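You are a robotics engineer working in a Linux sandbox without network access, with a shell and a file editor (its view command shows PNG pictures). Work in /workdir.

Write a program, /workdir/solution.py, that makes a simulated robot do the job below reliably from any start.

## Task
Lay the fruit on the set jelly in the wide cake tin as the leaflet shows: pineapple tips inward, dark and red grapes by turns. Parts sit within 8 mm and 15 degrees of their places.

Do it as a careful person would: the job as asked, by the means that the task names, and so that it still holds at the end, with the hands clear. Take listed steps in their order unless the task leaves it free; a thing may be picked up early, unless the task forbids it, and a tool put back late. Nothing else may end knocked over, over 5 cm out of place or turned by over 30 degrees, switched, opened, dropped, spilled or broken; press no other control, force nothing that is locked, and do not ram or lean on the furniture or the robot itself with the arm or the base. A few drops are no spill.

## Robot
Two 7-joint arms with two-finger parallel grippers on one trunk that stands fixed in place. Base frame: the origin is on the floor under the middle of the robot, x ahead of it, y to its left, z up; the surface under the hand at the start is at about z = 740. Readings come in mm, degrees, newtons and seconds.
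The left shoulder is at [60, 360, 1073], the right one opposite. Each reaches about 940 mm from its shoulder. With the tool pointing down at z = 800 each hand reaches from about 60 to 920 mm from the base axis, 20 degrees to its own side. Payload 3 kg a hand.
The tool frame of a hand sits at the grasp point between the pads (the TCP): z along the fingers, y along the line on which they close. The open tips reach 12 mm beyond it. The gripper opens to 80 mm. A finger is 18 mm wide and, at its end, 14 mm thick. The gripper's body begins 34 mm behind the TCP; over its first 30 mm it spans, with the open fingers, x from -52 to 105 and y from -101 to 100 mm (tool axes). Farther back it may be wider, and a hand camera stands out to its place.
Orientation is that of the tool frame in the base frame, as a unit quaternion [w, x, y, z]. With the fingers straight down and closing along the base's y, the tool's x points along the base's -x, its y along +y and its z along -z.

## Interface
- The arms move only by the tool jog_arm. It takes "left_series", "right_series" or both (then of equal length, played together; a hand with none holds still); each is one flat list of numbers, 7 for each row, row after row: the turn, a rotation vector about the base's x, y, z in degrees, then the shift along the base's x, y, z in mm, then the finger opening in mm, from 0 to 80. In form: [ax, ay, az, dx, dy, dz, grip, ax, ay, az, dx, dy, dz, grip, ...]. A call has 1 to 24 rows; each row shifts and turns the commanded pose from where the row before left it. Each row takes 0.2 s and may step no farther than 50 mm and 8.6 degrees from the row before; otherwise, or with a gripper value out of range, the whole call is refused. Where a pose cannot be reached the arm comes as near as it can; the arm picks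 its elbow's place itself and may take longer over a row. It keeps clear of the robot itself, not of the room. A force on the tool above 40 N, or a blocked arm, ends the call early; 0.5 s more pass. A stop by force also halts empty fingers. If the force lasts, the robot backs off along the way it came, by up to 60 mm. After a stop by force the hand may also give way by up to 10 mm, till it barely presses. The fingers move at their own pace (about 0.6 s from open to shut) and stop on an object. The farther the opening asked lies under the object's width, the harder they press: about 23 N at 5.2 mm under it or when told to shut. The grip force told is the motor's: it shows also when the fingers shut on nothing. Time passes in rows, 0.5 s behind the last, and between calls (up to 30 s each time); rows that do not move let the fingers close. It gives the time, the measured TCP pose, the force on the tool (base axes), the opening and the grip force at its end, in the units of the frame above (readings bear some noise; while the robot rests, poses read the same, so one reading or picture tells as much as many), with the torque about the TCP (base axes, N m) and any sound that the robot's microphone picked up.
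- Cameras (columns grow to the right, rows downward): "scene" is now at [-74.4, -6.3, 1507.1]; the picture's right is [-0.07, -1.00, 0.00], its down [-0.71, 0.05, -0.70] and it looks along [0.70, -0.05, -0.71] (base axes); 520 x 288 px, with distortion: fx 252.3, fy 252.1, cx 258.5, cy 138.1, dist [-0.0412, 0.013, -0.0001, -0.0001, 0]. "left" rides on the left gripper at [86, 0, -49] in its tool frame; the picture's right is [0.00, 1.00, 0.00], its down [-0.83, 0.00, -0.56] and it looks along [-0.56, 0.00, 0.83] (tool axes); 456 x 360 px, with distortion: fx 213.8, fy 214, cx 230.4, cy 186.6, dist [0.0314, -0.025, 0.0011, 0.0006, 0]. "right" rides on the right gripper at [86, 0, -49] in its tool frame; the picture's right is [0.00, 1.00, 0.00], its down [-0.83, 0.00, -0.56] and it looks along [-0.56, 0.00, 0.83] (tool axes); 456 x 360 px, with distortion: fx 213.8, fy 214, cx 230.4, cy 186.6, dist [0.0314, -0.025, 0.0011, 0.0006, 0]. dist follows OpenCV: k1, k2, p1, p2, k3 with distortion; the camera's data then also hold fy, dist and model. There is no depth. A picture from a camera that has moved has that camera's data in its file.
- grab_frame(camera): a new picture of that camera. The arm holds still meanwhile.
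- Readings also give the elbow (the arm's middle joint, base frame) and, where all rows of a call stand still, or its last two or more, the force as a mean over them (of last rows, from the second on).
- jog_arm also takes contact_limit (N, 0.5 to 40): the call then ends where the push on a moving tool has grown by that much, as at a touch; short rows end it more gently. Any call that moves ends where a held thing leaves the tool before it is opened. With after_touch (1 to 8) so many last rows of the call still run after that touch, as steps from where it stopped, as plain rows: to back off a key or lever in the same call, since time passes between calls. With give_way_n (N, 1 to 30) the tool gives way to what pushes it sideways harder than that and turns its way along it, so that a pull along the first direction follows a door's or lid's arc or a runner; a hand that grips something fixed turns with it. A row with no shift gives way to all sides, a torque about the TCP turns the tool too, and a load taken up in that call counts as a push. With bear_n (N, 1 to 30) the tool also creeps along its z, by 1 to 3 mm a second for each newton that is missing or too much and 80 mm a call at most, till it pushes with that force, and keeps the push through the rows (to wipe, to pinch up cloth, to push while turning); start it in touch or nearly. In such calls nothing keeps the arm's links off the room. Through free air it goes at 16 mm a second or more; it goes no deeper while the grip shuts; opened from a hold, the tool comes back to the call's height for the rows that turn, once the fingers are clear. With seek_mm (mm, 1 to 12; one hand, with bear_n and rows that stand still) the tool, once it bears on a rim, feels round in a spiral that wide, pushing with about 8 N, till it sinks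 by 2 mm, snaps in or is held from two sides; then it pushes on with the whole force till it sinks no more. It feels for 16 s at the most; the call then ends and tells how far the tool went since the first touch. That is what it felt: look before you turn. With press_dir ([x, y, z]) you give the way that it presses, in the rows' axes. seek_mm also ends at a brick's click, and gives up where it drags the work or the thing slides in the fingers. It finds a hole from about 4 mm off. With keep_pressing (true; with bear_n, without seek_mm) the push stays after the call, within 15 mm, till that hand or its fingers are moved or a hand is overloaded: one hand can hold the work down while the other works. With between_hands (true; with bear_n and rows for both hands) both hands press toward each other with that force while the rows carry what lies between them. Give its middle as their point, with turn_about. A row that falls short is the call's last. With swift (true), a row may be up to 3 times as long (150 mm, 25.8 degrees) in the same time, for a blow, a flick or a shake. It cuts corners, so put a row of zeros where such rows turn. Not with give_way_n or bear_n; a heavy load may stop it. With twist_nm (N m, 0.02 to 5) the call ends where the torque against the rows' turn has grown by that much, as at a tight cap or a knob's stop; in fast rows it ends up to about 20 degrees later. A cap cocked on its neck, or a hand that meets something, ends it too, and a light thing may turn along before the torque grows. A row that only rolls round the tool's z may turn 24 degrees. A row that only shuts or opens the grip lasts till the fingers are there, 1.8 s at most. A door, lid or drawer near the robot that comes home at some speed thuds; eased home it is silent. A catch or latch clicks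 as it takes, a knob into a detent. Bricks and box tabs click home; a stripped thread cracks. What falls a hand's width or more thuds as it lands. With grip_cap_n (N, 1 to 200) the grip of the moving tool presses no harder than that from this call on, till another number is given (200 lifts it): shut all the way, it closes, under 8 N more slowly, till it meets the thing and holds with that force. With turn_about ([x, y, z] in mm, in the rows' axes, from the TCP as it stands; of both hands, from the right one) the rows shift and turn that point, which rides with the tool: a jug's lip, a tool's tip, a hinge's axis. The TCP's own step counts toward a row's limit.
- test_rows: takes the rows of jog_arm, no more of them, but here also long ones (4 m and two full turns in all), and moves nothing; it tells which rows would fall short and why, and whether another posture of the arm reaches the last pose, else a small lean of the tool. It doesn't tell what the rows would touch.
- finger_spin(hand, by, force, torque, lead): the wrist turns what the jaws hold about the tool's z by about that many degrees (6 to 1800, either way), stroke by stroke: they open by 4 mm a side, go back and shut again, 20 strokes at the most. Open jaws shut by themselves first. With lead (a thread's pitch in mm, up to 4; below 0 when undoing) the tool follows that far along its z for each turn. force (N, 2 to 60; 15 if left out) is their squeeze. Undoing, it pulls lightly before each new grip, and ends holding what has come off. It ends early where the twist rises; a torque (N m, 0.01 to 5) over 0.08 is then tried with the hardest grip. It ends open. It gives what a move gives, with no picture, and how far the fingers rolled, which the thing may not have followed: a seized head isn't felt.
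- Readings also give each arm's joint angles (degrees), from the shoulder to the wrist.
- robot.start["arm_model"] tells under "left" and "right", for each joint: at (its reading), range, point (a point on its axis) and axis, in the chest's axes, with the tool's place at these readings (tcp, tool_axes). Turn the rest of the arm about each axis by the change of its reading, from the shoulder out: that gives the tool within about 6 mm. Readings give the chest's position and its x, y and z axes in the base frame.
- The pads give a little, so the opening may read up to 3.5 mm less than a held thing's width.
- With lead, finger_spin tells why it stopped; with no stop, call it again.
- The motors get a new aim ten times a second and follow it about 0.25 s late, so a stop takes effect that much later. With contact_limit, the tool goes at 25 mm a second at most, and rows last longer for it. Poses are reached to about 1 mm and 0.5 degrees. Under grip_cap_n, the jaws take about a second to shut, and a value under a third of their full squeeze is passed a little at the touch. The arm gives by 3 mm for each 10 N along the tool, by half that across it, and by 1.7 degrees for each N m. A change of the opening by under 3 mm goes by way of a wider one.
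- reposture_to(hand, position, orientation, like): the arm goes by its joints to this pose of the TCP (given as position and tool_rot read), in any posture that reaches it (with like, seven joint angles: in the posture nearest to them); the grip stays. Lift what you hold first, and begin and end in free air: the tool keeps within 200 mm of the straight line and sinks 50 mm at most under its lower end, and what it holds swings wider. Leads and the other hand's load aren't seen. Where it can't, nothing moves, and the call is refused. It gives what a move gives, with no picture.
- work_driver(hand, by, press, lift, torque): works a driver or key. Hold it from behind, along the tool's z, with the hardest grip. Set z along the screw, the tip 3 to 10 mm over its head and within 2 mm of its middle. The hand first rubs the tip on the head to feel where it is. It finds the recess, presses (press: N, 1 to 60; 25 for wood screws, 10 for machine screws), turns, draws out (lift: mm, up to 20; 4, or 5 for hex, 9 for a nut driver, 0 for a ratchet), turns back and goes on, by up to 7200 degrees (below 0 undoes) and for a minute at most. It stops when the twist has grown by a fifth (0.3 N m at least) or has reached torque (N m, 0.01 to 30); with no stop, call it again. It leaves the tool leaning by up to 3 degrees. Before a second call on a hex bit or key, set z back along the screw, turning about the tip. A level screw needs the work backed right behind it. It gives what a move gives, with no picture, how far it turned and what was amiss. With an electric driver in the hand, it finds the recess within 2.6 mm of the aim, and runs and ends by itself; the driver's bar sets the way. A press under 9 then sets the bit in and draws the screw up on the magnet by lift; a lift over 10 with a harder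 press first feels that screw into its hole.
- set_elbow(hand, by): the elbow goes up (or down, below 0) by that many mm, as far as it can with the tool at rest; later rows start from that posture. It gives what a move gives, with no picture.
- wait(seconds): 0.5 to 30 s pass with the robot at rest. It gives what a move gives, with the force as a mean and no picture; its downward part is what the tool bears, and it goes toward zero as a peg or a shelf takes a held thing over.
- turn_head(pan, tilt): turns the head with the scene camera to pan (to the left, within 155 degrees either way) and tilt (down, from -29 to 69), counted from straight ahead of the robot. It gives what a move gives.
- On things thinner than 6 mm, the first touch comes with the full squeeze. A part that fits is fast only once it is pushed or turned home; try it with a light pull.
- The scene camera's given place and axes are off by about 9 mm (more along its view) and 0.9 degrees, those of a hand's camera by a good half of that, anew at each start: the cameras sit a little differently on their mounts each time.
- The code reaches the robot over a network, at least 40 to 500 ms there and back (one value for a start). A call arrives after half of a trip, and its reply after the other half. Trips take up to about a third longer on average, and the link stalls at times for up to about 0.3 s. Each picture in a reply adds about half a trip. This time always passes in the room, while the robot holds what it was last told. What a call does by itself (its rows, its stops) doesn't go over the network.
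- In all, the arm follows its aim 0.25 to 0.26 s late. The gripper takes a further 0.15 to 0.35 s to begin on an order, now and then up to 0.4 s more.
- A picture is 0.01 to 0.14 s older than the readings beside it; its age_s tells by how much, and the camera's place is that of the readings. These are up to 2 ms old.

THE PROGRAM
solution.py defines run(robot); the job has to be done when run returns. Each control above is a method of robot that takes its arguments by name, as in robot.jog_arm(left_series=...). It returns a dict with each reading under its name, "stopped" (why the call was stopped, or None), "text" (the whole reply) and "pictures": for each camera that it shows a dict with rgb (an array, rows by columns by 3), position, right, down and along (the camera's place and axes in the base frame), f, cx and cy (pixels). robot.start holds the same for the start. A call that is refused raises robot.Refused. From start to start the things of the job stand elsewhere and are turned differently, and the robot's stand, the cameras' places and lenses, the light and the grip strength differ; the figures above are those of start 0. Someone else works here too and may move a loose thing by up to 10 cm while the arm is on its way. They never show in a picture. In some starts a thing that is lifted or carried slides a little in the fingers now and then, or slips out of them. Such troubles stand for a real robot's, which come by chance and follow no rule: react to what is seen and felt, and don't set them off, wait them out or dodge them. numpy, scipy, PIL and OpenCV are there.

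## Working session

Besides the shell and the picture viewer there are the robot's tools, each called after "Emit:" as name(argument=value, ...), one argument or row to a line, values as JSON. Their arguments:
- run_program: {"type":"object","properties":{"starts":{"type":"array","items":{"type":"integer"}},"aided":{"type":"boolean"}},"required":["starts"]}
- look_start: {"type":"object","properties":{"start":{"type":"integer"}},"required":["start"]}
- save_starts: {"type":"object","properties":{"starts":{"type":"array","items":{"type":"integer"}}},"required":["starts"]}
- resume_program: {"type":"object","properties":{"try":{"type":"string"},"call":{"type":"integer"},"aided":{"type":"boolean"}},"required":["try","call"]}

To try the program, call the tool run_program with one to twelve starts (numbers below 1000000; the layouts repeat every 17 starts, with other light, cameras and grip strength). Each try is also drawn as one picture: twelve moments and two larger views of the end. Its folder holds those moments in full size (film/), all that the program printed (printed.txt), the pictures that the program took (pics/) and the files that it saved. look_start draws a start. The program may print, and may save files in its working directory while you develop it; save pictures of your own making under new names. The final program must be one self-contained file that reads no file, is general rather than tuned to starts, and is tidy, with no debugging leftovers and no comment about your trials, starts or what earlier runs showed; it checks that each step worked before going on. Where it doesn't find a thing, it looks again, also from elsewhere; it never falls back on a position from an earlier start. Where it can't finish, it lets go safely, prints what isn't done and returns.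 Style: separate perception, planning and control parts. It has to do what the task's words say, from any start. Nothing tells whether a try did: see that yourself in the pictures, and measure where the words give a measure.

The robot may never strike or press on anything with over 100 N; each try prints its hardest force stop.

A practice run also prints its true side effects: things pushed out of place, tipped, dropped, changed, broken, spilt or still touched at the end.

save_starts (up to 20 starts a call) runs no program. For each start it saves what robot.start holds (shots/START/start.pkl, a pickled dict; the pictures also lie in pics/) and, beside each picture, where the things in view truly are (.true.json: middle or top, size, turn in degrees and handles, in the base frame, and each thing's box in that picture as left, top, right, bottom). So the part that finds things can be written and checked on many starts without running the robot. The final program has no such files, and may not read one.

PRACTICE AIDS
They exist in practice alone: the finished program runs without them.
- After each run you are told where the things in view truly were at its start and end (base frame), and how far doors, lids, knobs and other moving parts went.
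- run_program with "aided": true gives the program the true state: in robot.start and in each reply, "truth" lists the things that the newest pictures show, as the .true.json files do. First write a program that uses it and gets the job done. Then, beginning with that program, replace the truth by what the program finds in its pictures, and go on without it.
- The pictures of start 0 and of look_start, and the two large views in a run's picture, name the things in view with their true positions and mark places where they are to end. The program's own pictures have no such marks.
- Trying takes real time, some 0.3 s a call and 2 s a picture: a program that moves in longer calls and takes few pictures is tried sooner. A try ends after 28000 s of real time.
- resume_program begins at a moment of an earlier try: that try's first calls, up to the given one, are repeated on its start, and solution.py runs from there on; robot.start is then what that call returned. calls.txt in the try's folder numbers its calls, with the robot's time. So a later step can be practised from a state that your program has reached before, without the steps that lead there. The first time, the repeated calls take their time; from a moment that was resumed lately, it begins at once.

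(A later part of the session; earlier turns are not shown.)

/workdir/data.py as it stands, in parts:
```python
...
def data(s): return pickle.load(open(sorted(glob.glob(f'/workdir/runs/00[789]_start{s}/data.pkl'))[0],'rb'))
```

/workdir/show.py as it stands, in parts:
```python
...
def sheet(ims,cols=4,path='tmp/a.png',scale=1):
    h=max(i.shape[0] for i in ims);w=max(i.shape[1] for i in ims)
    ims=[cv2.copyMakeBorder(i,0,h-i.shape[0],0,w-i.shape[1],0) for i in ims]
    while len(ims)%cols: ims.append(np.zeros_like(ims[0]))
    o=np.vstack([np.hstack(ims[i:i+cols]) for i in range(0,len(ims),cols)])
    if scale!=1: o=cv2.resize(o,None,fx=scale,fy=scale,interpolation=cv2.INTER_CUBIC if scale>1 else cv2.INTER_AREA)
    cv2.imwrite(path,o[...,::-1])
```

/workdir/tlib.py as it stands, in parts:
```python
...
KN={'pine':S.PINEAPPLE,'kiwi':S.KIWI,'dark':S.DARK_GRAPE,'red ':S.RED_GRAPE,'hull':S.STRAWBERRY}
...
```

View /workdir/tmp/a.png

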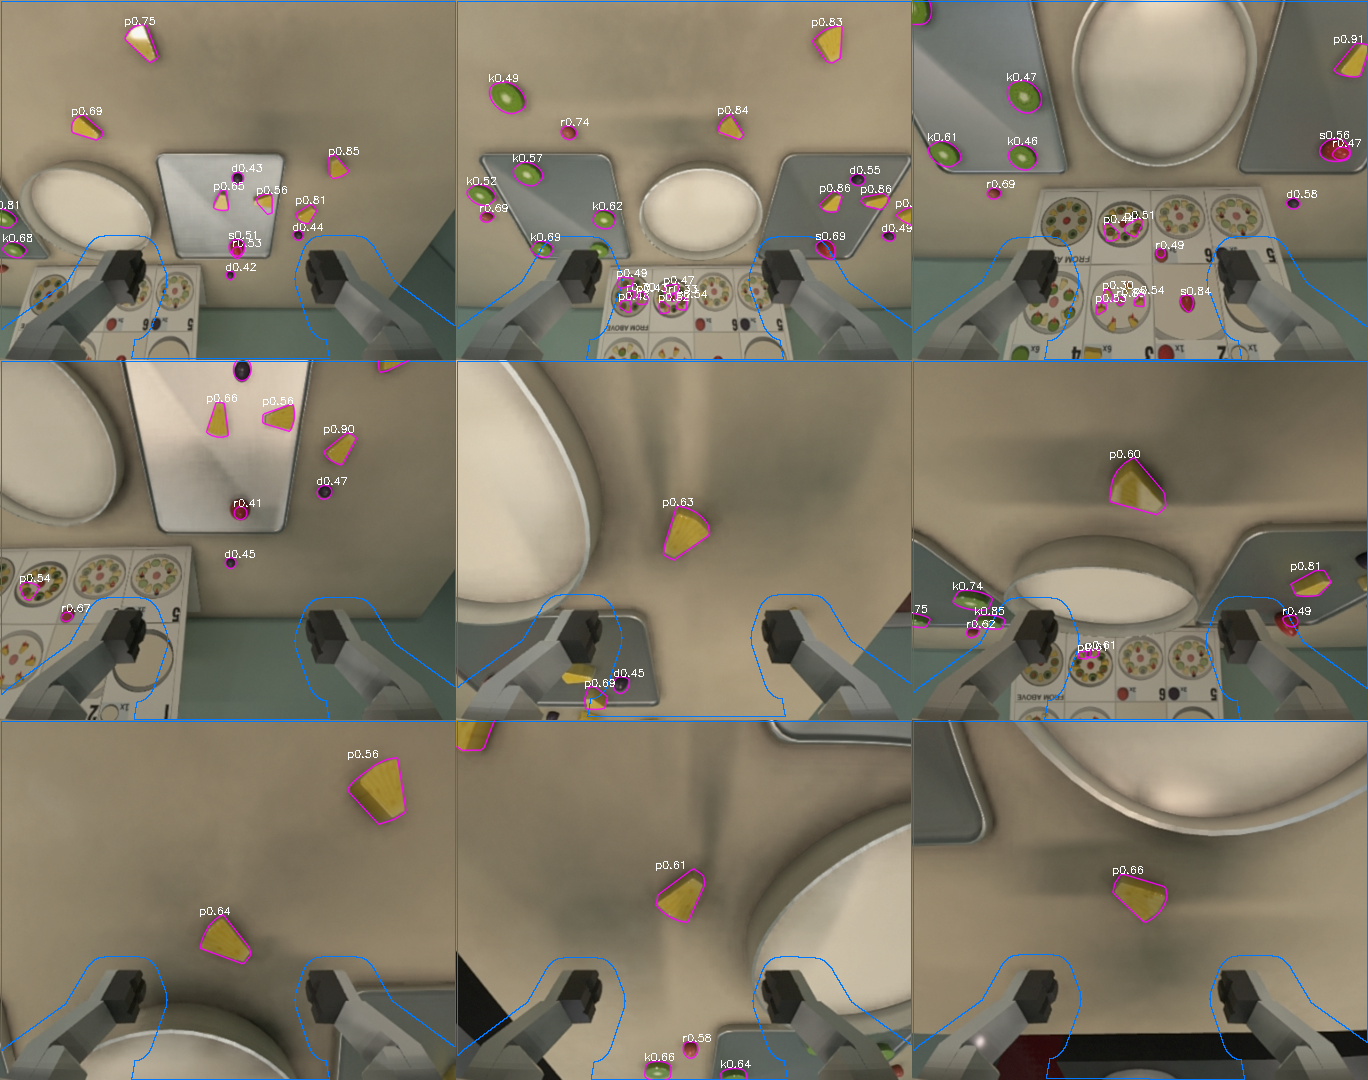

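```bash
cd /workdir && ls && cat build.sh && cat src/a_const.py
```

```text
build.sh
col.py
data.py
exp_common.py
geo.py
handv.py
handv2.py
leafm.py
mont.py
pics
runs
shots
show.py
solution.py
src
start0
t_cal.py
tlib.py
tmp
#!/bin/sh
cd /workdir; cat src/[a-e]_*.py > solution.py
if [ "$1" = debug ]; then cat src/z_debug.py >> solution.py; fi
python3 -m py_compile solution.py
"""Lay the fruit on the set jelly in the cake tin, as the leaflet shows.

The file has four parts: perception (pictures to places), planning (reach,
clearance, grips and routes), control (arm moves) and the job that ties them
together.  Lengths are in mm and angles in degrees, in the robot's base frame.
"""
from dataclasses import dataclass, field, replace
from itertools import product

import cv2
import numpy as np
from scipy.optimize import least_squares, linear_sum_assignment
from scipy.spatial.transform import Rotation

# =============================================================================
# The things of the job
# =============================================================================

X_AXIS, Y_AXIS, Z_AXIS = np.eye(3)


def turn(axis, degrees):
    """The matrix that turns about an axis."""
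    return Rotation.from_rotvec(np.radians(degrees) * np.asarray(axis, float)).as_matrix()


def heading(degrees):
    """The level unit vector (or vectors) with that bearing from the x axis."""
    angle = np.radians(degrees)
    return np.stack([np.cos(angle), np.sin(angle)], axis=-1)


def bearing(vector):
    return np.degrees(np.arctan2(vector[..., 1], vector[..., 0]))


def wrap(degrees):
    return (degrees + 180.0) % 360.0 - 180.0


def apart(first, second):
    """The level distance between two points."""
    return float(np.linalg.norm(np.asarray(first)[:2] - np.asarray(second)[:2]))


def lathe(profile):
    """Points on a round body, given as (height, radius) pairs."""
    ring = heading(np.arange(0, 360, 15))
    return np.vstack([np.c_[ring * radius, np.full(len(ring), z)] for z, radius in profile])


def prism(outline, height):
    return np.array([(x, y, z) for z in (0.0, height) for x, y in outline])


@dataclass(frozen=True, eq=False)
class Kind:
    """A kind of fruit: a convex body that stands on z = 0, centred on its z axis."""
    name: str
    colour: str
    points: np.ndarray
    is_round: bool = True

    @property
    def height(self):
        return self.points[:, 2].max()

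    @property
    def radius(self):
        return np.linalg.norm(self.points[:, :2], axis=1).max()


# A wedge has its tip towards its own -x.
WEDGE_OUTLINE = np.array([(-19, -4.8), (15.5, -14.5), (18.1, -7.5), (19, 0),
                          (18.1, 7.5), (15.5, 14.5), (-19, 4.8)])
GRAPE_PROFILE = [(0, 9.6), (3, 10.4), (6, 10.5), (9, 9.8), (12, 8), (14.5, 5), (16, 1)]
STRAWBERRY = Kind("strawberry", "red", lathe([(0, 15.3), (4, 17.3), (9, 18), (14, 17.3), (20, 15.3),
                                              (26, 12), (32, 8), (36, 4.5), (38, 1.5)]))
PINEAPPLE = Kind("pineapple wedge", "yellow", prism(WEDGE_OUTLINE, 15.0), is_round=False)
KIWI = Kind("kiwi round", "green", lathe([(0, 20.7), (12, 20.7)]))
DARK_GRAPE = Kind("dark grape half", "dark", lathe(GRAPE_PROFILE))
RED_GRAPE = Kind("red grape half", "red", lathe(GRAPE_PROFILE))

# The leaflet's steps in their order: the fruit, its distance from the tin's
# middle, and its bearings counted from the right of the view "from above".
LEAFLET_STEPS = [
    (STRAWBERRY, 0.0, (0,)),
    (PINEAPPLE, 75.0, (30, 90, 150, 210, 270, 330)),
    (KIWI, 72.0, (0, 60, 120, 180, 240, 300)),
    (DARK_GRAPE, 72.0, (0, 120, 240)),
    (RED_GRAPE, 72.0, (60, 180, 300)),
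]
KINDS = [kind for kind, _, _ in LEAFLET_STEPS]
GRAPES = (DARK_GRAPE, RED_GRAPE)          # they lie on the kiwi rounds
ALLOWED_SHIFT, ALLOWED_TURN = 8.0, 15.0

NOMINAL_TABLE = 740.0
TIN_OUTER, TIN_INNER, TIN_HEIGHT, JELLY_HEIGHT = 118.0, 114.0, 38.0, 16.0
TRAY_HALF = np.array([140.0, 115.0])
TRAY_CORNER, TRAY_RIM_WIDTH, TRAY_HEIGHT, TRAY_FLOOR = 20.0, 7.0, 11.0, 4.0
LEAFLET_HALF = np.array([96.5, 210.0])    # it stands like a tent, its ridge along its own y
LEAFLET_HEIGHT = 265.0

FINGER_TIP, FINGER_HALF_WIDTH, PAD_THICKNESS, FULL_OPENING = 12.5, 9.0, 14.5, 80.0


@dataclass(eq=False)
class Fruit:
    """A piece of fruit: the middle of its body, its axes, and how well a picture bore them out."""
    kind: Kind
    middle: np.ndarray
    axes: np.ndarray = field(default_factory=lambda: np.eye(3))
    support: float = 0.0

    @property
    def yaw(self):
        return float(bearing(self.axes[:, 0]))

    @property
    def points(self):
        return (self.kind.points - Z_AXIS * self.kind.height / 2) @ self.axes.T + self.middle

    @property
    def foot(self):
        return self.points[:, 2].min()

    @property
    def top(self):
        return self.points[:, 2].max()


@dataclass
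class Footing:
    """Where a tray or the leaflet stands on the table."""
    middle: np.ndarray
    yaw: float

    def local(self, points):
        return (np.asarray(points)[..., :2] - self.middle) @ turn(Z_AXIS, self.yaw)[:2, :2]
```

```bash
cd /workdir && cat src/b_percept.py
```

```text
# =============================================================================
# Perception
# =============================================================================

COLOUR_THRESHOLD = {"green": 0.13, "yellow": 0.2, "red": 0.25, "dark": 0.3}
HIDING_COLOURS = {"green": ("yellow", "red", "dark"), "yellow": ("green", "red", "dark"),
                  "red": (), "dark": ()}


@dataclass
class Camera:
    """What has been learnt of a hand camera: its mounting error and the table's colour in it."""
    shift: np.ndarray = field(default_factory=lambda: np.zeros(3))
    twist: np.ndarray = field(default_factory=lambda: np.zeros(3))
    table_colour: np.ndarray = None
    calibrated: bool = False


class View:
    """A picture of a hand camera, with the pose and opening of that hand."""

    def __init__(self, picture, camera, tool_position, tool_axes, opening):
        self.camera, self.opening = camera, opening
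        self.tool_position, self.tool_axes = tool_position, tool_axes
        self.log_rgb = np.log(cv2.GaussianBlur(picture["rgb"].astype(np.float32), (0, 0), 0.7) + 6)
        self.size = self.log_rgb.shape[:2]
        self.told_position = np.array(picture["position"], float)
        self.told_axes = np.array([picture[name] for name in ("right", "down", "along")], float)
        self.focal = np.array([picture["f"], picture.get("fy", picture["f"])])
        self.centre = np.array([picture["cx"], picture["cy"]])
        self.distortion = np.array(picture.get("dist", np.zeros(5)), float)
        self.remount()

    def remount(self):
        """Take over the camera's present calibration."""
        self.position = self.told_position + self.camera.shift @ self.told_axes
        self.axes = Rotation.from_rotvec(self.camera.twist, degrees=True).as_matrix() @ self.told_axes
        self._colours = self._clear = self._edges = None

    def project(self, points):
        """Pixels of points; those behind the camera land far outside the picture."""
        local = (points - self.position) @ self.axes.T
        flat = local[..., :2] / np.maximum(local[..., 2:], 1.0)
        x, y = np.clip(flat[..., 0], -1.5, 1.5), np.clip(flat[..., 1], -1.5, 1.5)
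        k1, k2, p1, p2, k3 = self.distortion
        r2 = np.minimum(x * x + y * y, 2.3)
        flat = flat * (1 + r2 * (k1 + r2 * (k2 + r2 * k3)))[..., None]
        flat += np.stack([2 * p1 * x * y + p2 * (r2 + 2 * x * x),
                          p1 * (r2 + 2 * y * y) + 2 * p2 * x * y], axis=-1)
        return np.where(local[..., 2:] > 1.0, flat * self.focal + self.centre, -9999.0)

    def on_level(self, pixels, z):
        """The points at height z that these pixels show."""
        matrix = np.array([[self.focal[0], 0, self.centre[0]], [0, self.focal[1], self.centre[1]], [0, 0, 1]])
        flat = cv2.undistortPoints(np.array(pixels, float).reshape(-1, 1, 2), matrix, self.distortion)[:, 0]
        rays = np.c_[flat, np.ones(len(flat))] @ self.axes
        return self.position + rays * ((z - self.position[2]) / np.minimum(rays[:, 2:], -1e-3))

    def pixels_per_mm(self, point):
        return self.focal[0] / max((point - self.position) @ self.axes[2], 1.0)

    def hull_mask(self, points, grow=0):
        """The pixels that a convex body covers."""
        mask = np.zeros(self.size, np.uint8)
        hull = cv2.convexHull(np.clip(self.project(points), -2000, 2000).round().astype(np.int32))
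        cv2.fillConvexPoly(mask, hull, 1)
        if grow:
            cv2.polylines(mask, [hull], True, 1, 2 * grow + 1)
        return mask > 0

    @property
    def clear(self):
        """1 where the picture shows the room, 0 where the own hand is in the way."""
        if self._clear is None:
            hidden = np.zeros(self.size, bool)
            for part in hand_parts_in_view(self.opening):
                hidden |= self.hull_mask(part @ self.tool_axes.T + self.tool_position,
                                         2 if self.camera.calibrated else 18)
            hidden[[0, -1], :] = hidden[:, [0, -1]] = True
            self._clear = (~hidden).astype(np.float32)
        return self._clear

    @property
    def colours(self):
        """How strongly each pixel has each fruit's colour; table, trays and tin give about 0."""
        if self._colours is None:
            red, green, blue = np.moveaxis(self.log_rgb - self.camera.table_colour, 2, 0)
            warm, rich, bright = red - green, (red + green) / 2 - blue, (red + green + blue) / 3
            purple = cv2.GaussianBlur(np.minimum(warm - 0.6 * rich, 0.1 - rich), (0, 0), 0.7)
            strengths = {
                "green": np.minimum(0.6 * rich - warm, -2.2 * warm - 0.22 * rich),
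                "yellow": np.minimum.reduce([rich, 4 * warm + 0.7 * rich + 0.1, 1.6 * rich - 3 * warm + 0.1]),
                "red": np.minimum(warm, 1.4 * warm - 0.8 * rich),
                "dark": np.minimum((purple - 0.04) / 0.2, (-bright - 0.35) / 0.8),
            }
            self._colours = {name: np.clip(value, 0, 1.2).astype(np.float32)
                             for name, value in strengths.items()}
        return self._colours

    def shows(self, points):
        """The share of these points that lie in the clear part of the picture."""
        return float(sample(self.clear, self.project(points)[None]).mean())


def sample(image, pixels):
    """The image's values at a grid of pixels; 0 outside it."""
    return cv2.remap(image, np.clip(pixels, -9999, 9999).astype(np.float32), None, cv2.INTER_LINEAR)


def box_corners(xs, ys, zs):
    return np.array(list(product(xs, ys, zs)), float)


def hand_parts_in_view(opening):
    """The convex parts of a hand that its own camera sees, in the tool frame."""
    parts = [box_corners((-20, 20), (-101, 101), (-34, -60))]
    for side in (-1, 1):
        def slab(half_width, inner, outer, z):
            return box_corners((-half_width, half_width), side * (opening / 2 + np.array([inner, outer])), (z,))
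        pad_root = slab(FINGER_HALF_WIDTH, 0, PAD_THICKNESS, -6)
        parts.append(np.vstack([slab(FINGER_HALF_WIDTH, 0, PAD_THICKNESS, FINGER_TIP), pad_root]))
        parts.append(np.vstack([slab(FINGER_HALF_WIDTH, 6, PAD_THICKNESS, -5),
                                slab(10.5, 9, 26, -22), slab(10.5, 0, 26, -36)]))
    return parts


def measure_table_colour(views):
    """The commonest colour in the middle of pictures taken from high over the table."""
    pixels = np.vstack([view.log_rgb[view.size[0] // 6:view.size[0] * 3 // 5:3, ::3].reshape(-1, 3)
                        for view in views])
    tint = pixels - pixels.mean(axis=1, keepdims=True)
    usual = np.median(tint, axis=0)
    for width in (0.1, 0.06, 0.04):
        alike = np.linalg.norm(tint - usual, axis=1) < width
        if alike.any():
            usual = np.median(tint[alike], axis=0)
    return (usual + np.median(pixels.mean(axis=1))).astype(np.float32)


# ---- Fruit ------------------------------------------------------------------

def silhouette(view, fruit, count=48):
    """Evenly spread points of the fruit's outline: in space, in the picture, and their normals."""
    points = fruit.points
    pixels = view.project(points)
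    ring = cv2.convexHull(pixels.astype(np.float32), returnPoints=False)[:, 0]
    ring = np.r_[ring, ring[0]]
    sides = np.diff(pixels[ring], axis=0)
    lengths = np.linalg.norm(sides, axis=1) + 1e-9
    along = np.r_[0, np.cumsum(lengths)]
    stations = (np.arange(count) + 0.5) / count * along[-1]
    side = np.searchsorted(along, stations) - 1
    share = ((stations - along[side]) / lengths[side])[:, None]
    spots = points[ring[side]] * (1 - share) + points[ring[side + 1]] * share
    normals = np.c_[sides[side, 1], -sides[side, 0]] / lengths[side, None]
    return spots, view.project(spots), normals


def find_edges(view, colour, pixels, normals, window):
    """How far along each normal the colour ends; also whether it does, and whether that is in sight."""
    steps = np.arange(-window - 2, window + 2.01, 0.5)
    grid = pixels[:, None] + normals[:, None] * steps[None, :, None]
    profile = sample(view.colours[colour], grid)
    in_sight = sample(view.clear, grid) > 0.99
    for other in HIDING_COLOURS[colour]:
        in_sight &= sample(view.colours[other], grid) < 2.2 * COLOUR_THRESHOLD[other]
    inside, outside = profile[:, :-8], profile[:, 8:]
    in_sight = in_sight[:, :-8] & in_sight[:, 4:-4] & in_sight[:, 8:]
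    fall, steps = profile[:, 3:-5] - profile[:, 5:-3], steps[4:-4]
    is_edge = in_sight & (inside > COLOUR_THRESHOLD[colour] * 0.8) & (outside < 0.5 * inside)
    merit = np.where(is_edge, fall * np.exp(-0.5 * (steps / window) ** 2), 0)
    rows, best = np.arange(len(pixels)), merit.argmax(axis=1).clip(1, len(steps) - 2)
    before, peak, after = (fall[rows, best + shift] for shift in (-1, 0, 1))
    offsets = steps[best] + 0.5 * np.clip((after - before) / np.maximum(2 * (2 * peak - before - after), 1e-6), -1, 1)
    return offsets, merit[rows, best] > 0.01, in_sight[:, len(steps) // 2]


def fit_fruit(views, fruit, shifts, turns=(), search=6.0):
    """Move a fruit till its outline lies on the edges of its colour.

    It may shift along and turn about the given axes, each with a likely size.
    """
    fruit = replace(fruit)
    likely = np.array([size for _, size in (*shifts, *turns)], float)
    moved = np.zeros(len(likely))
    for stage in (1.0, 0.7, 0.4, 0.2, 0.0, 0.0):
        slopes, gaps, visible = [], [], 0
        for view in views:
            spots, pixels, normals = silhouette(view, fruit)
            window = np.ceil(max(2.0, stage * search * view.pixels_per_mm(fruit.middle)))
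            offsets, found, in_sight = find_edges(view, fruit.kind.colour, pixels, normals, min(window, 40))
            motions = [axis for axis, _ in shifts]
            motions += [np.cross(axis, spots - fruit.middle) * np.radians(1) for axis, _ in turns]
            slope = [((view.project(spots + 0.1 * motion) - pixels) * normals).sum(1) * 10 for motion in motions]
            slopes.append(np.array(slope).T[found])
            gaps.append(offsets[found])
            visible += (in_sight | found).sum()
        slopes, gaps = np.vstack(slopes), np.concatenate(gaps)
        if len(gaps) < 6:
            return replace(fruit, support=0.0)
        step = np.zeros(len(likely))
        for tolerance in (window, window / 2, max(window / 4, 0.7)):
            weights = 0.25 / (1 + ((gaps - slopes @ step) / tolerance) ** 2)
            step = np.linalg.solve(slopes.T @ (slopes * weights[:, None]) + np.diag(likely ** -2.0),
                                   slopes.T @ (weights * gaps) - moved / likely ** 2)
        moved += step
        fruit.middle = fruit.middle + sum(axis * size for (axis, _), size in zip(shifts, step))
        for (axis, _), size in zip(turns, step[len(shifts):]):
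            fruit.axes = turn(axis, size) @ fruit.axes
    tolerance = max(1.0, 0.8 * views[0].pixels_per_mm(fruit.middle))
    agreement = np.exp(-0.5 * ((gaps - slopes @ step) / tolerance) ** 2).sum()
    fruit.support = float(agreement / max(visible, 28 * len(views)) * filling(views, fruit))
    return fruit


def filling(views, fruit):
    """1 if enough of the fruit's picture has its colour, less for a mere rim of it."""
    colour = fruit.kind.colour
    shares = []
    for view in views:
        body = view.hull_mask(fruit.points) & (view.clear > 0)
        shares.append((view.colours[colour][body] > COLOUR_THRESHOLD[colour]).sum() / max(body.sum(), 1))
    return min(1.0, max(shares) / 0.45)


def fit_lying(views, fruit, search=6.0, any_yaw=False):
    """Fit a fruit that lies flat at a known height."""
    shifts = [(X_AXIS, 30.0), (Y_AXIS, 30.0)]
    if fruit.kind.is_round:
        return fit_fruit(views, fruit, shifts, search=search)
    starts = range(0, 360, 40) if any_yaw else (0,)
    return max((fit_fruit(views, replace(fruit, axes=turn(Z_AXIS, start) @ fruit.axes), shifts,
                          [(Z_AXIS, 60.0)], search) for start in starts), key=lambda fit: fit.support)


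def colour_patches(view, colour):
    """Masks of the connected patches of a colour."""
    mask = ((view.colours[colour] > COLOUR_THRESHOLD[colour]) & (view.clear > 0)).astype(np.uint8)
    count, labels, stats, _ = cv2.connectedComponentsWithStats(mask)
    return [labels == label for label in range(1, count) if stats[label, cv2.CC_STAT_AREA] >= 10]


def patch_starts(view, patch):
    """Pixels from which to fit fruit to a patch: its middle, then the middles of its two ends."""
    pixels = np.argwhere(patch)[:, ::-1].astype(float)
    middle = pixels.mean(axis=0)
    lengthwise = (pixels - middle) @ np.linalg.eigh(np.cov(pixels.T))[1][:, 1]
    return [middle, pixels[lengthwise > 0].mean(axis=0), pixels[lengthwise <= 0].mean(axis=0)]


def find_fruit(view, layout, kinds=KINDS, least_support=0.45):
    """All fruit of these kinds that a picture shows lying in the layout."""
    found = []
    for colour in sorted({kind.colour for kind in kinds}):
        alike = [kind for kind in KINDS if kind.colour == colour]
        for patch in colour_patches(view, colour):
            fits = []
            for attempt, pixel in enumerate(patch_starts(view, patch)):
                for kind in alike:
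                    guess = layout.fruit_seen_at(view, pixel, kind)
                    if guess is None:
                        continue
                    fullness = patch.sum() / max(view.hull_mask(guess.points).sum(), 1)
                    if (0.25 if attempt == 0 else 1.0) < fullness < 3.5:
                        fit = fit_lying([view], guess, search=0.5 * kind.radius, any_yaw=True)
                        fits.append(layout.settle(view, fit))
            for fit in sorted(fits, key=lambda fit: -fit.support):
                if fit.support >= least_support and not any(overlap(fit, other) for other in found):
                    found.append(fit)
    return [fruit for fruit in found if fruit.kind in kinds]


def overlap(first, second):
    """Whether two sightings must be of the same piece."""
    return (first.kind.colour == second.kind.colour
            and apart(first.middle, second.middle) < 0.42 * (first.kind.radius + second.kind.radius) + 6)


def group_sightings(sightings, within):
    """Gather (view, fruit) pairs into one list for each piece of fruit, the best seen first."""
    groups = []
    for view, fruit in sorted(sightings, key=lambda s: -s[1].support * s[0].pixels_per_mm(s[1].middle)):
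        near = [group for group in groups if group[0][1].kind is fruit.kind
                and apart(group[0][1].middle, fruit.middle) < within and all(view is not v for v, _ in group)]
        if near:
            min(near, key=lambda group: apart(group[0][1].middle, fruit.middle)).append((view, fruit))
        else:
            groups.append([(view, fruit)])
    return groups


def calibrate(camera, views, layout):
    """Find the camera's mounting error from fruit seen from several sides.

    Returns the fruit's places and the error that remains, in pixels; None if too little was seen.
    """
    for within in (26.0, 10.0):
        sightings = [(view, fruit) for view in views for fruit in find_fruit(view, layout, least_support=0.65)
                     if view.shows(fruit.points) > 0.9]
        groups = [group for group in group_sightings(sightings, within) if len(group) >= 2]
        if len({id(view) for group in groups for view, _ in group}) < len(views) - 2:
            return None
        seen = [(view, index, view.project(fruit.middle))
                for index, group in enumerate(groups) for view, fruit in group]
        by_view = [(view, [index for v, index, _ in seen if v is view], [pixel for v, _, pixel in seen if v is view])
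                   for view in views]
        guesses = np.array([np.mean([fruit.middle for _, fruit in group], axis=0) for group in groups])

        def misfit(values):
            camera.shift, camera.twist, places = values[:3], values[3:6], values[6:].reshape(-1, 3)
            errors = [camera.shift / 30, camera.twist / 3, (places - guesses)[:, 2] / 30]
            for view, indices, pixels in by_view:
                view.remount()
                if indices:
                    errors.append((view.project(places[indices]) - pixels).ravel())
            return np.concatenate(errors)

        best = least_squares(misfit, np.r_[camera.shift, camera.twist, guesses.ravel()],
                             loss="soft_l1", f_scale=0.4, max_nfev=40)
        camera.calibrated = True
        errors = misfit(best.x)[6 + len(groups):]
    places = [replace(group[0][1], middle=place)
              for group, place in zip(groups, best.x[6:].reshape(-1, 3)) if len(group) >= 3]
    return places, float(np.percentile(np.abs(errors), 80))
```

```bash
cd /workdir && cat tlib.py t_cal.py data.py show.py exp_common.py; nproc; free -g
```

```text
import importlib.util,sys,glob,types
import numpy as np
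from data import data
src=''.join(open(f).read() for f in sorted(glob.glob('/workdir/src/[a-e]_*.py')))
S=types.ModuleType('S'); sys.modules['S']=S; open('/workdir/tmp/built.py','w').write(src); exec(compile(src,'/workdir/tmp/built.py','exec'),S.__dict__)
from scipy.spatial.transform import Rotation
KN={'pine':S.PINEAPPLE,'kiwi':S.KIWI,'dark':S.DARK_GRAPE,'red ':S.RED_GRAPE,'hull':S.STRAWBERRY}
def mkview(p,cam):
    q=p['quat']; v=S.View(p,cam,np.array(p['tcp']),Rotation.from_quat([*q[1:],q[0]]).as_matrix(),p['width']); v.tag=p.get('tag'); v.p=p; return v
def draw(v,fruits,gamma=0.8):
    import cv2
    im=(255*(v.p['rgb']/255.)**gamma).astype(np.uint8)
    e=cv2.morphologyEx((v.clear>0).astype(np.uint8),cv2.MORPH_GRADIENT,np.ones((2,2)))>0; im[e]=(0,120,255)
    for f in fruits:
        _,px,_=S.silhouette(v,f); cv2.polylines(im,[(px*16).astype(np.int32)],True,(255,0,255),1,cv2.LINE_AA,4)
        cv2.putText(im,f'{f.kind.name[0]}{f.support:.2f}',tuple(int(x) for x in px.min(0)),0,.35,(255,255,255))
    return im
from tlib import *
import time,pickle
from show import sheet
class Lay:
    def __init__(s,D):
        s.tr=[np.array(t['centre'][:2]) for t in D['truth'] if t['name'].startswith('steel')]
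    def floor(s,p): return 744. if any((abs(p[:2]-c)<[140,115]).all() for c in s.tr) else 740.
    def fruit_seen_at(s,v,px,kind):
        p=v.on_level(px,742+kind.height/2)[0]
        if S.apart(p,v.position)>700: return None
        return S.Fruit(kind,v.on_level(px,s.floor(p)+kind.height/2)[0])
    def settle(s,v,f): return f
out={}
for s in map(int,sys.argv[1:]):
    D=data(s); lay=Lay(D); T=[t for t in D['truth'] if t['name'][:4] in KN]
    for h in('left','right'):
        t0=time.time(); cam=S.Camera(); V=[mkview(p,cam) for p in D['log'] if p['cam']==h and p['tag'] in('survey','calib')]
        cam.table_colour=S.measure_table_colour(V[:4])
        r=S.calibrate(cam,V,lay); out[s,h]=cam
        if len(sys.argv)==2 and h=='left': sheet([draw(v,S.find_fruit(v,lay,least_support=0.3)) for v in V],3)
        if r is None: print(s,h,'FAIL'); continue
        E=[]
        for f in r[0]:
            c=[t for t in T if KN[t['name'][:4]] is f.kind and S.apart(t['centre'],f.middle)<12]
            if c: E.append(f.middle-[*c[0]['centre'][:2],c[0]['foot_top_z'][0]+f.kind.height/2])
        print(s,h[0],cam.shift.round(1),cam.twist.round(2),'res %.2f'%r[1],len(r[0]),len(E),'mean',np.mean(E,0).round(1),'sd',np.std(E,0).round(1),'t%.0f'%(time.time()-t0))
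if len(sys.argv)>10: pickle.dump({k:vars(c) for k,c in out.items()},open('tmp/cams.pkl','wb'))
import pickle,glob
def data(s): return pickle.load(open(sorted(glob.glob(f'/workdir/runs/00[789]_start{s}/data.pkl'))[0],'rb'))
import pickle,cv2,numpy as np,sys
def sheet(ims,cols=4,path='tmp/a.png',scale=1):
    h=max(i.shape[0] for i in ims);w=max(i.shape[1] for i in ims)
    ims=[cv2.copyMakeBorder(i,0,h-i.shape[0],0,w-i.shape[1],0) for i in ims]
    while len(ims)%cols: ims.append(np.zeros_like(ims[0]))
    o=np.vstack([np.hstack(ims[i:i+cols]) for i in range(0,len(ims),cols)])
    if scale!=1: o=cv2.resize(o,None,fx=scale,fy=scale,interpolation=cv2.INTER_CUBIC if scale>1 else cv2.INTER_AREA)
    cv2.imwrite(path,o[...,::-1])
import numpy as np, pickle, cv2
from scipy.spatial.transform import Rotation as Rot
DOWN=Rot.from_quat([0,1,0,0])
def ori(yaw,tilt=0): return Rot.from_euler('z',yaw,degrees=True)*Rot.from_euler('y',-tilt,degrees=True)*DOWN
def pose(r,h):
    q=r[h+'_tool_rot']; return np.array(r[h+'_position'],float), Rot.from_quat([q[1],q[2],q[3],q[0]])
class A:
    def __init__(s,robot,h,log,truth):
        s.robot,s.h,s.log,s.truth=robot,h,log,truth; s.p,_=pose(robot.start,h); s.yaw=0; s.tilt=0; s.g=80; s.r=robot.start
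    def go(s,p,yaw=None,tilt=None,g=None,step=45,tail=0,**kw):
        yaw=s.yaw if yaw is None else yaw; tilt=s.tilt if tilt is None else tilt; s.g=s.g if g is None else g
        d=np.array(p,float)-s.p
        n=int(max(1,np.ceil(np.linalg.norm(d)/step),np.ceil(np.hypot(yaw-s.yaw,tilt-s.tilt)/8)))
        Rs=[ori(s.yaw+(yaw-s.yaw)*k/n,s.tilt+(tilt-s.tilt)*k/n) for k in range(n+1)]
        rows=[np.r_[np.degrees((Rs[k+1]*Rs[k].inv()).as_rotvec()),d/n,s.g] for k in range(n)]+[np.r_[0,0,0,0,0,0,s.g]]*tail
        s.p=np.array(p,float); s.yaw=yaw; s.tilt=tilt
        for i in range(0,len(rows),24):
            s.r=r=s.robot.jog_arm(**{s.h+'_series':[float(x) for x in np.concatenate(rows[i:i+24])]},**kw)
            if r['stopped']: break
        s.m=pose(r,s.h)[0]
        if r['stopped'] or np.linalg.norm(s.m-s.p)>7:
            if 'contact_limit' not in kw: print('short',s.h,np.round(p),yaw,tilt,s.m,str(r['stopped'])[:150])
            s.p=s.m.copy()
        return r
    def fine(s,p,yaw=None,tilt=None,g=None):
        s.go(p,yaw,tilt,g); s.go(s.p+(np.array(p)-s.m))
    def snap(s,tag,cam=None):
        g=s.robot.grab_frame(camera=cam or s.h); p=g['pictures'][cam or s.h]
        p=dict(p,tag=tag,hand=s.h,cam=cam or s.h,tcp=s.r[s.h+'_position'],quat=s.r[s.h+'_tool_rot'],width=s.r[s.h+'_gripper_width'],truth=g.get('truth'))
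        s.log.append(p)
        for t in g.get('truth',[]): s.truth[(t['name'],tuple(t['centre']))]=t
        return p
2
               total        used        free      shared  buff/cache   available
Mem:               3           0           3           0           0           3
Swap:              0           0           0
```

View /workdir/start0/pics/000_scene.png

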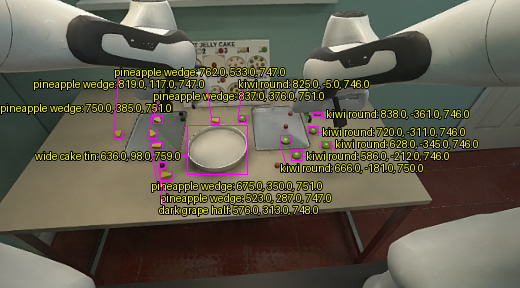

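```bash
cd /workdir && cat > t_view.py <<'E'
from tlib import *
from show import sheet
s=int(sys.argv[1]); D=data(s)
print([(p['tag'],p['cam']) for p in D['log']])
sheet([p['rgb'] for p in D['log'] if p['tag'] in sys.argv[2:]],4)
for t in D['truth']:
    if t['name'][:4] not in KN: print(t)
E
python3 t_view.py 3 survey tin scene x
```

```text
[('x', 'left'), ('scene', 'scene'), ('survey', 'right'), ('survey', 'right'), ('survey', 'right'), ('survey', 'right'), ('calib', 'right'), ('calib', 'right'), ('calib', 'right'), ('calib', 'right'), ('calib', 'right'), ('survey', 'left'), ('survey', 'left'), ('survey', 'left'), ('survey', 'left'), ('calib', 'left'), ('calib', 'left'), ('calib', 'left'), ('calib', 'left'), ('calib', 'left'), ('tin', 'left'), ('tin', 'left')]
{'name': 'wide cake tin', 'centre': [650.0, 310.0, 759.0], 'size': [236.0, 236.0, 38.0], 'yaw': -92.0, 'tilt': 0, 'foot_top_z': [740.0, 778.0]}
{'name': 'cake leaflet', 'centre': [927.0, 300.0, 873.0], 'size': [420.0, 193.0, 265.0], 'yaw': -89.0, 'tilt': 0, 'foot_top_z': [740.0, 1005.0]}
{'name': 'steel fruit tray', 'centre': [660.0, 35.0, 745.0], 'size': [230.0, 280.0, 11.0], 'yaw': -90.0, 'tilt': 0, 'foot_top_z': [740.0, 751.0]}
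{'name': 'steel fruit tray', 'centre': [660.0, 565.0, 745.0], 'size': [230.0, 280.0, 11.0], 'yaw': -90.0, 'tilt': 0, 'foot_top_z': [740.0, 751.0]}
```

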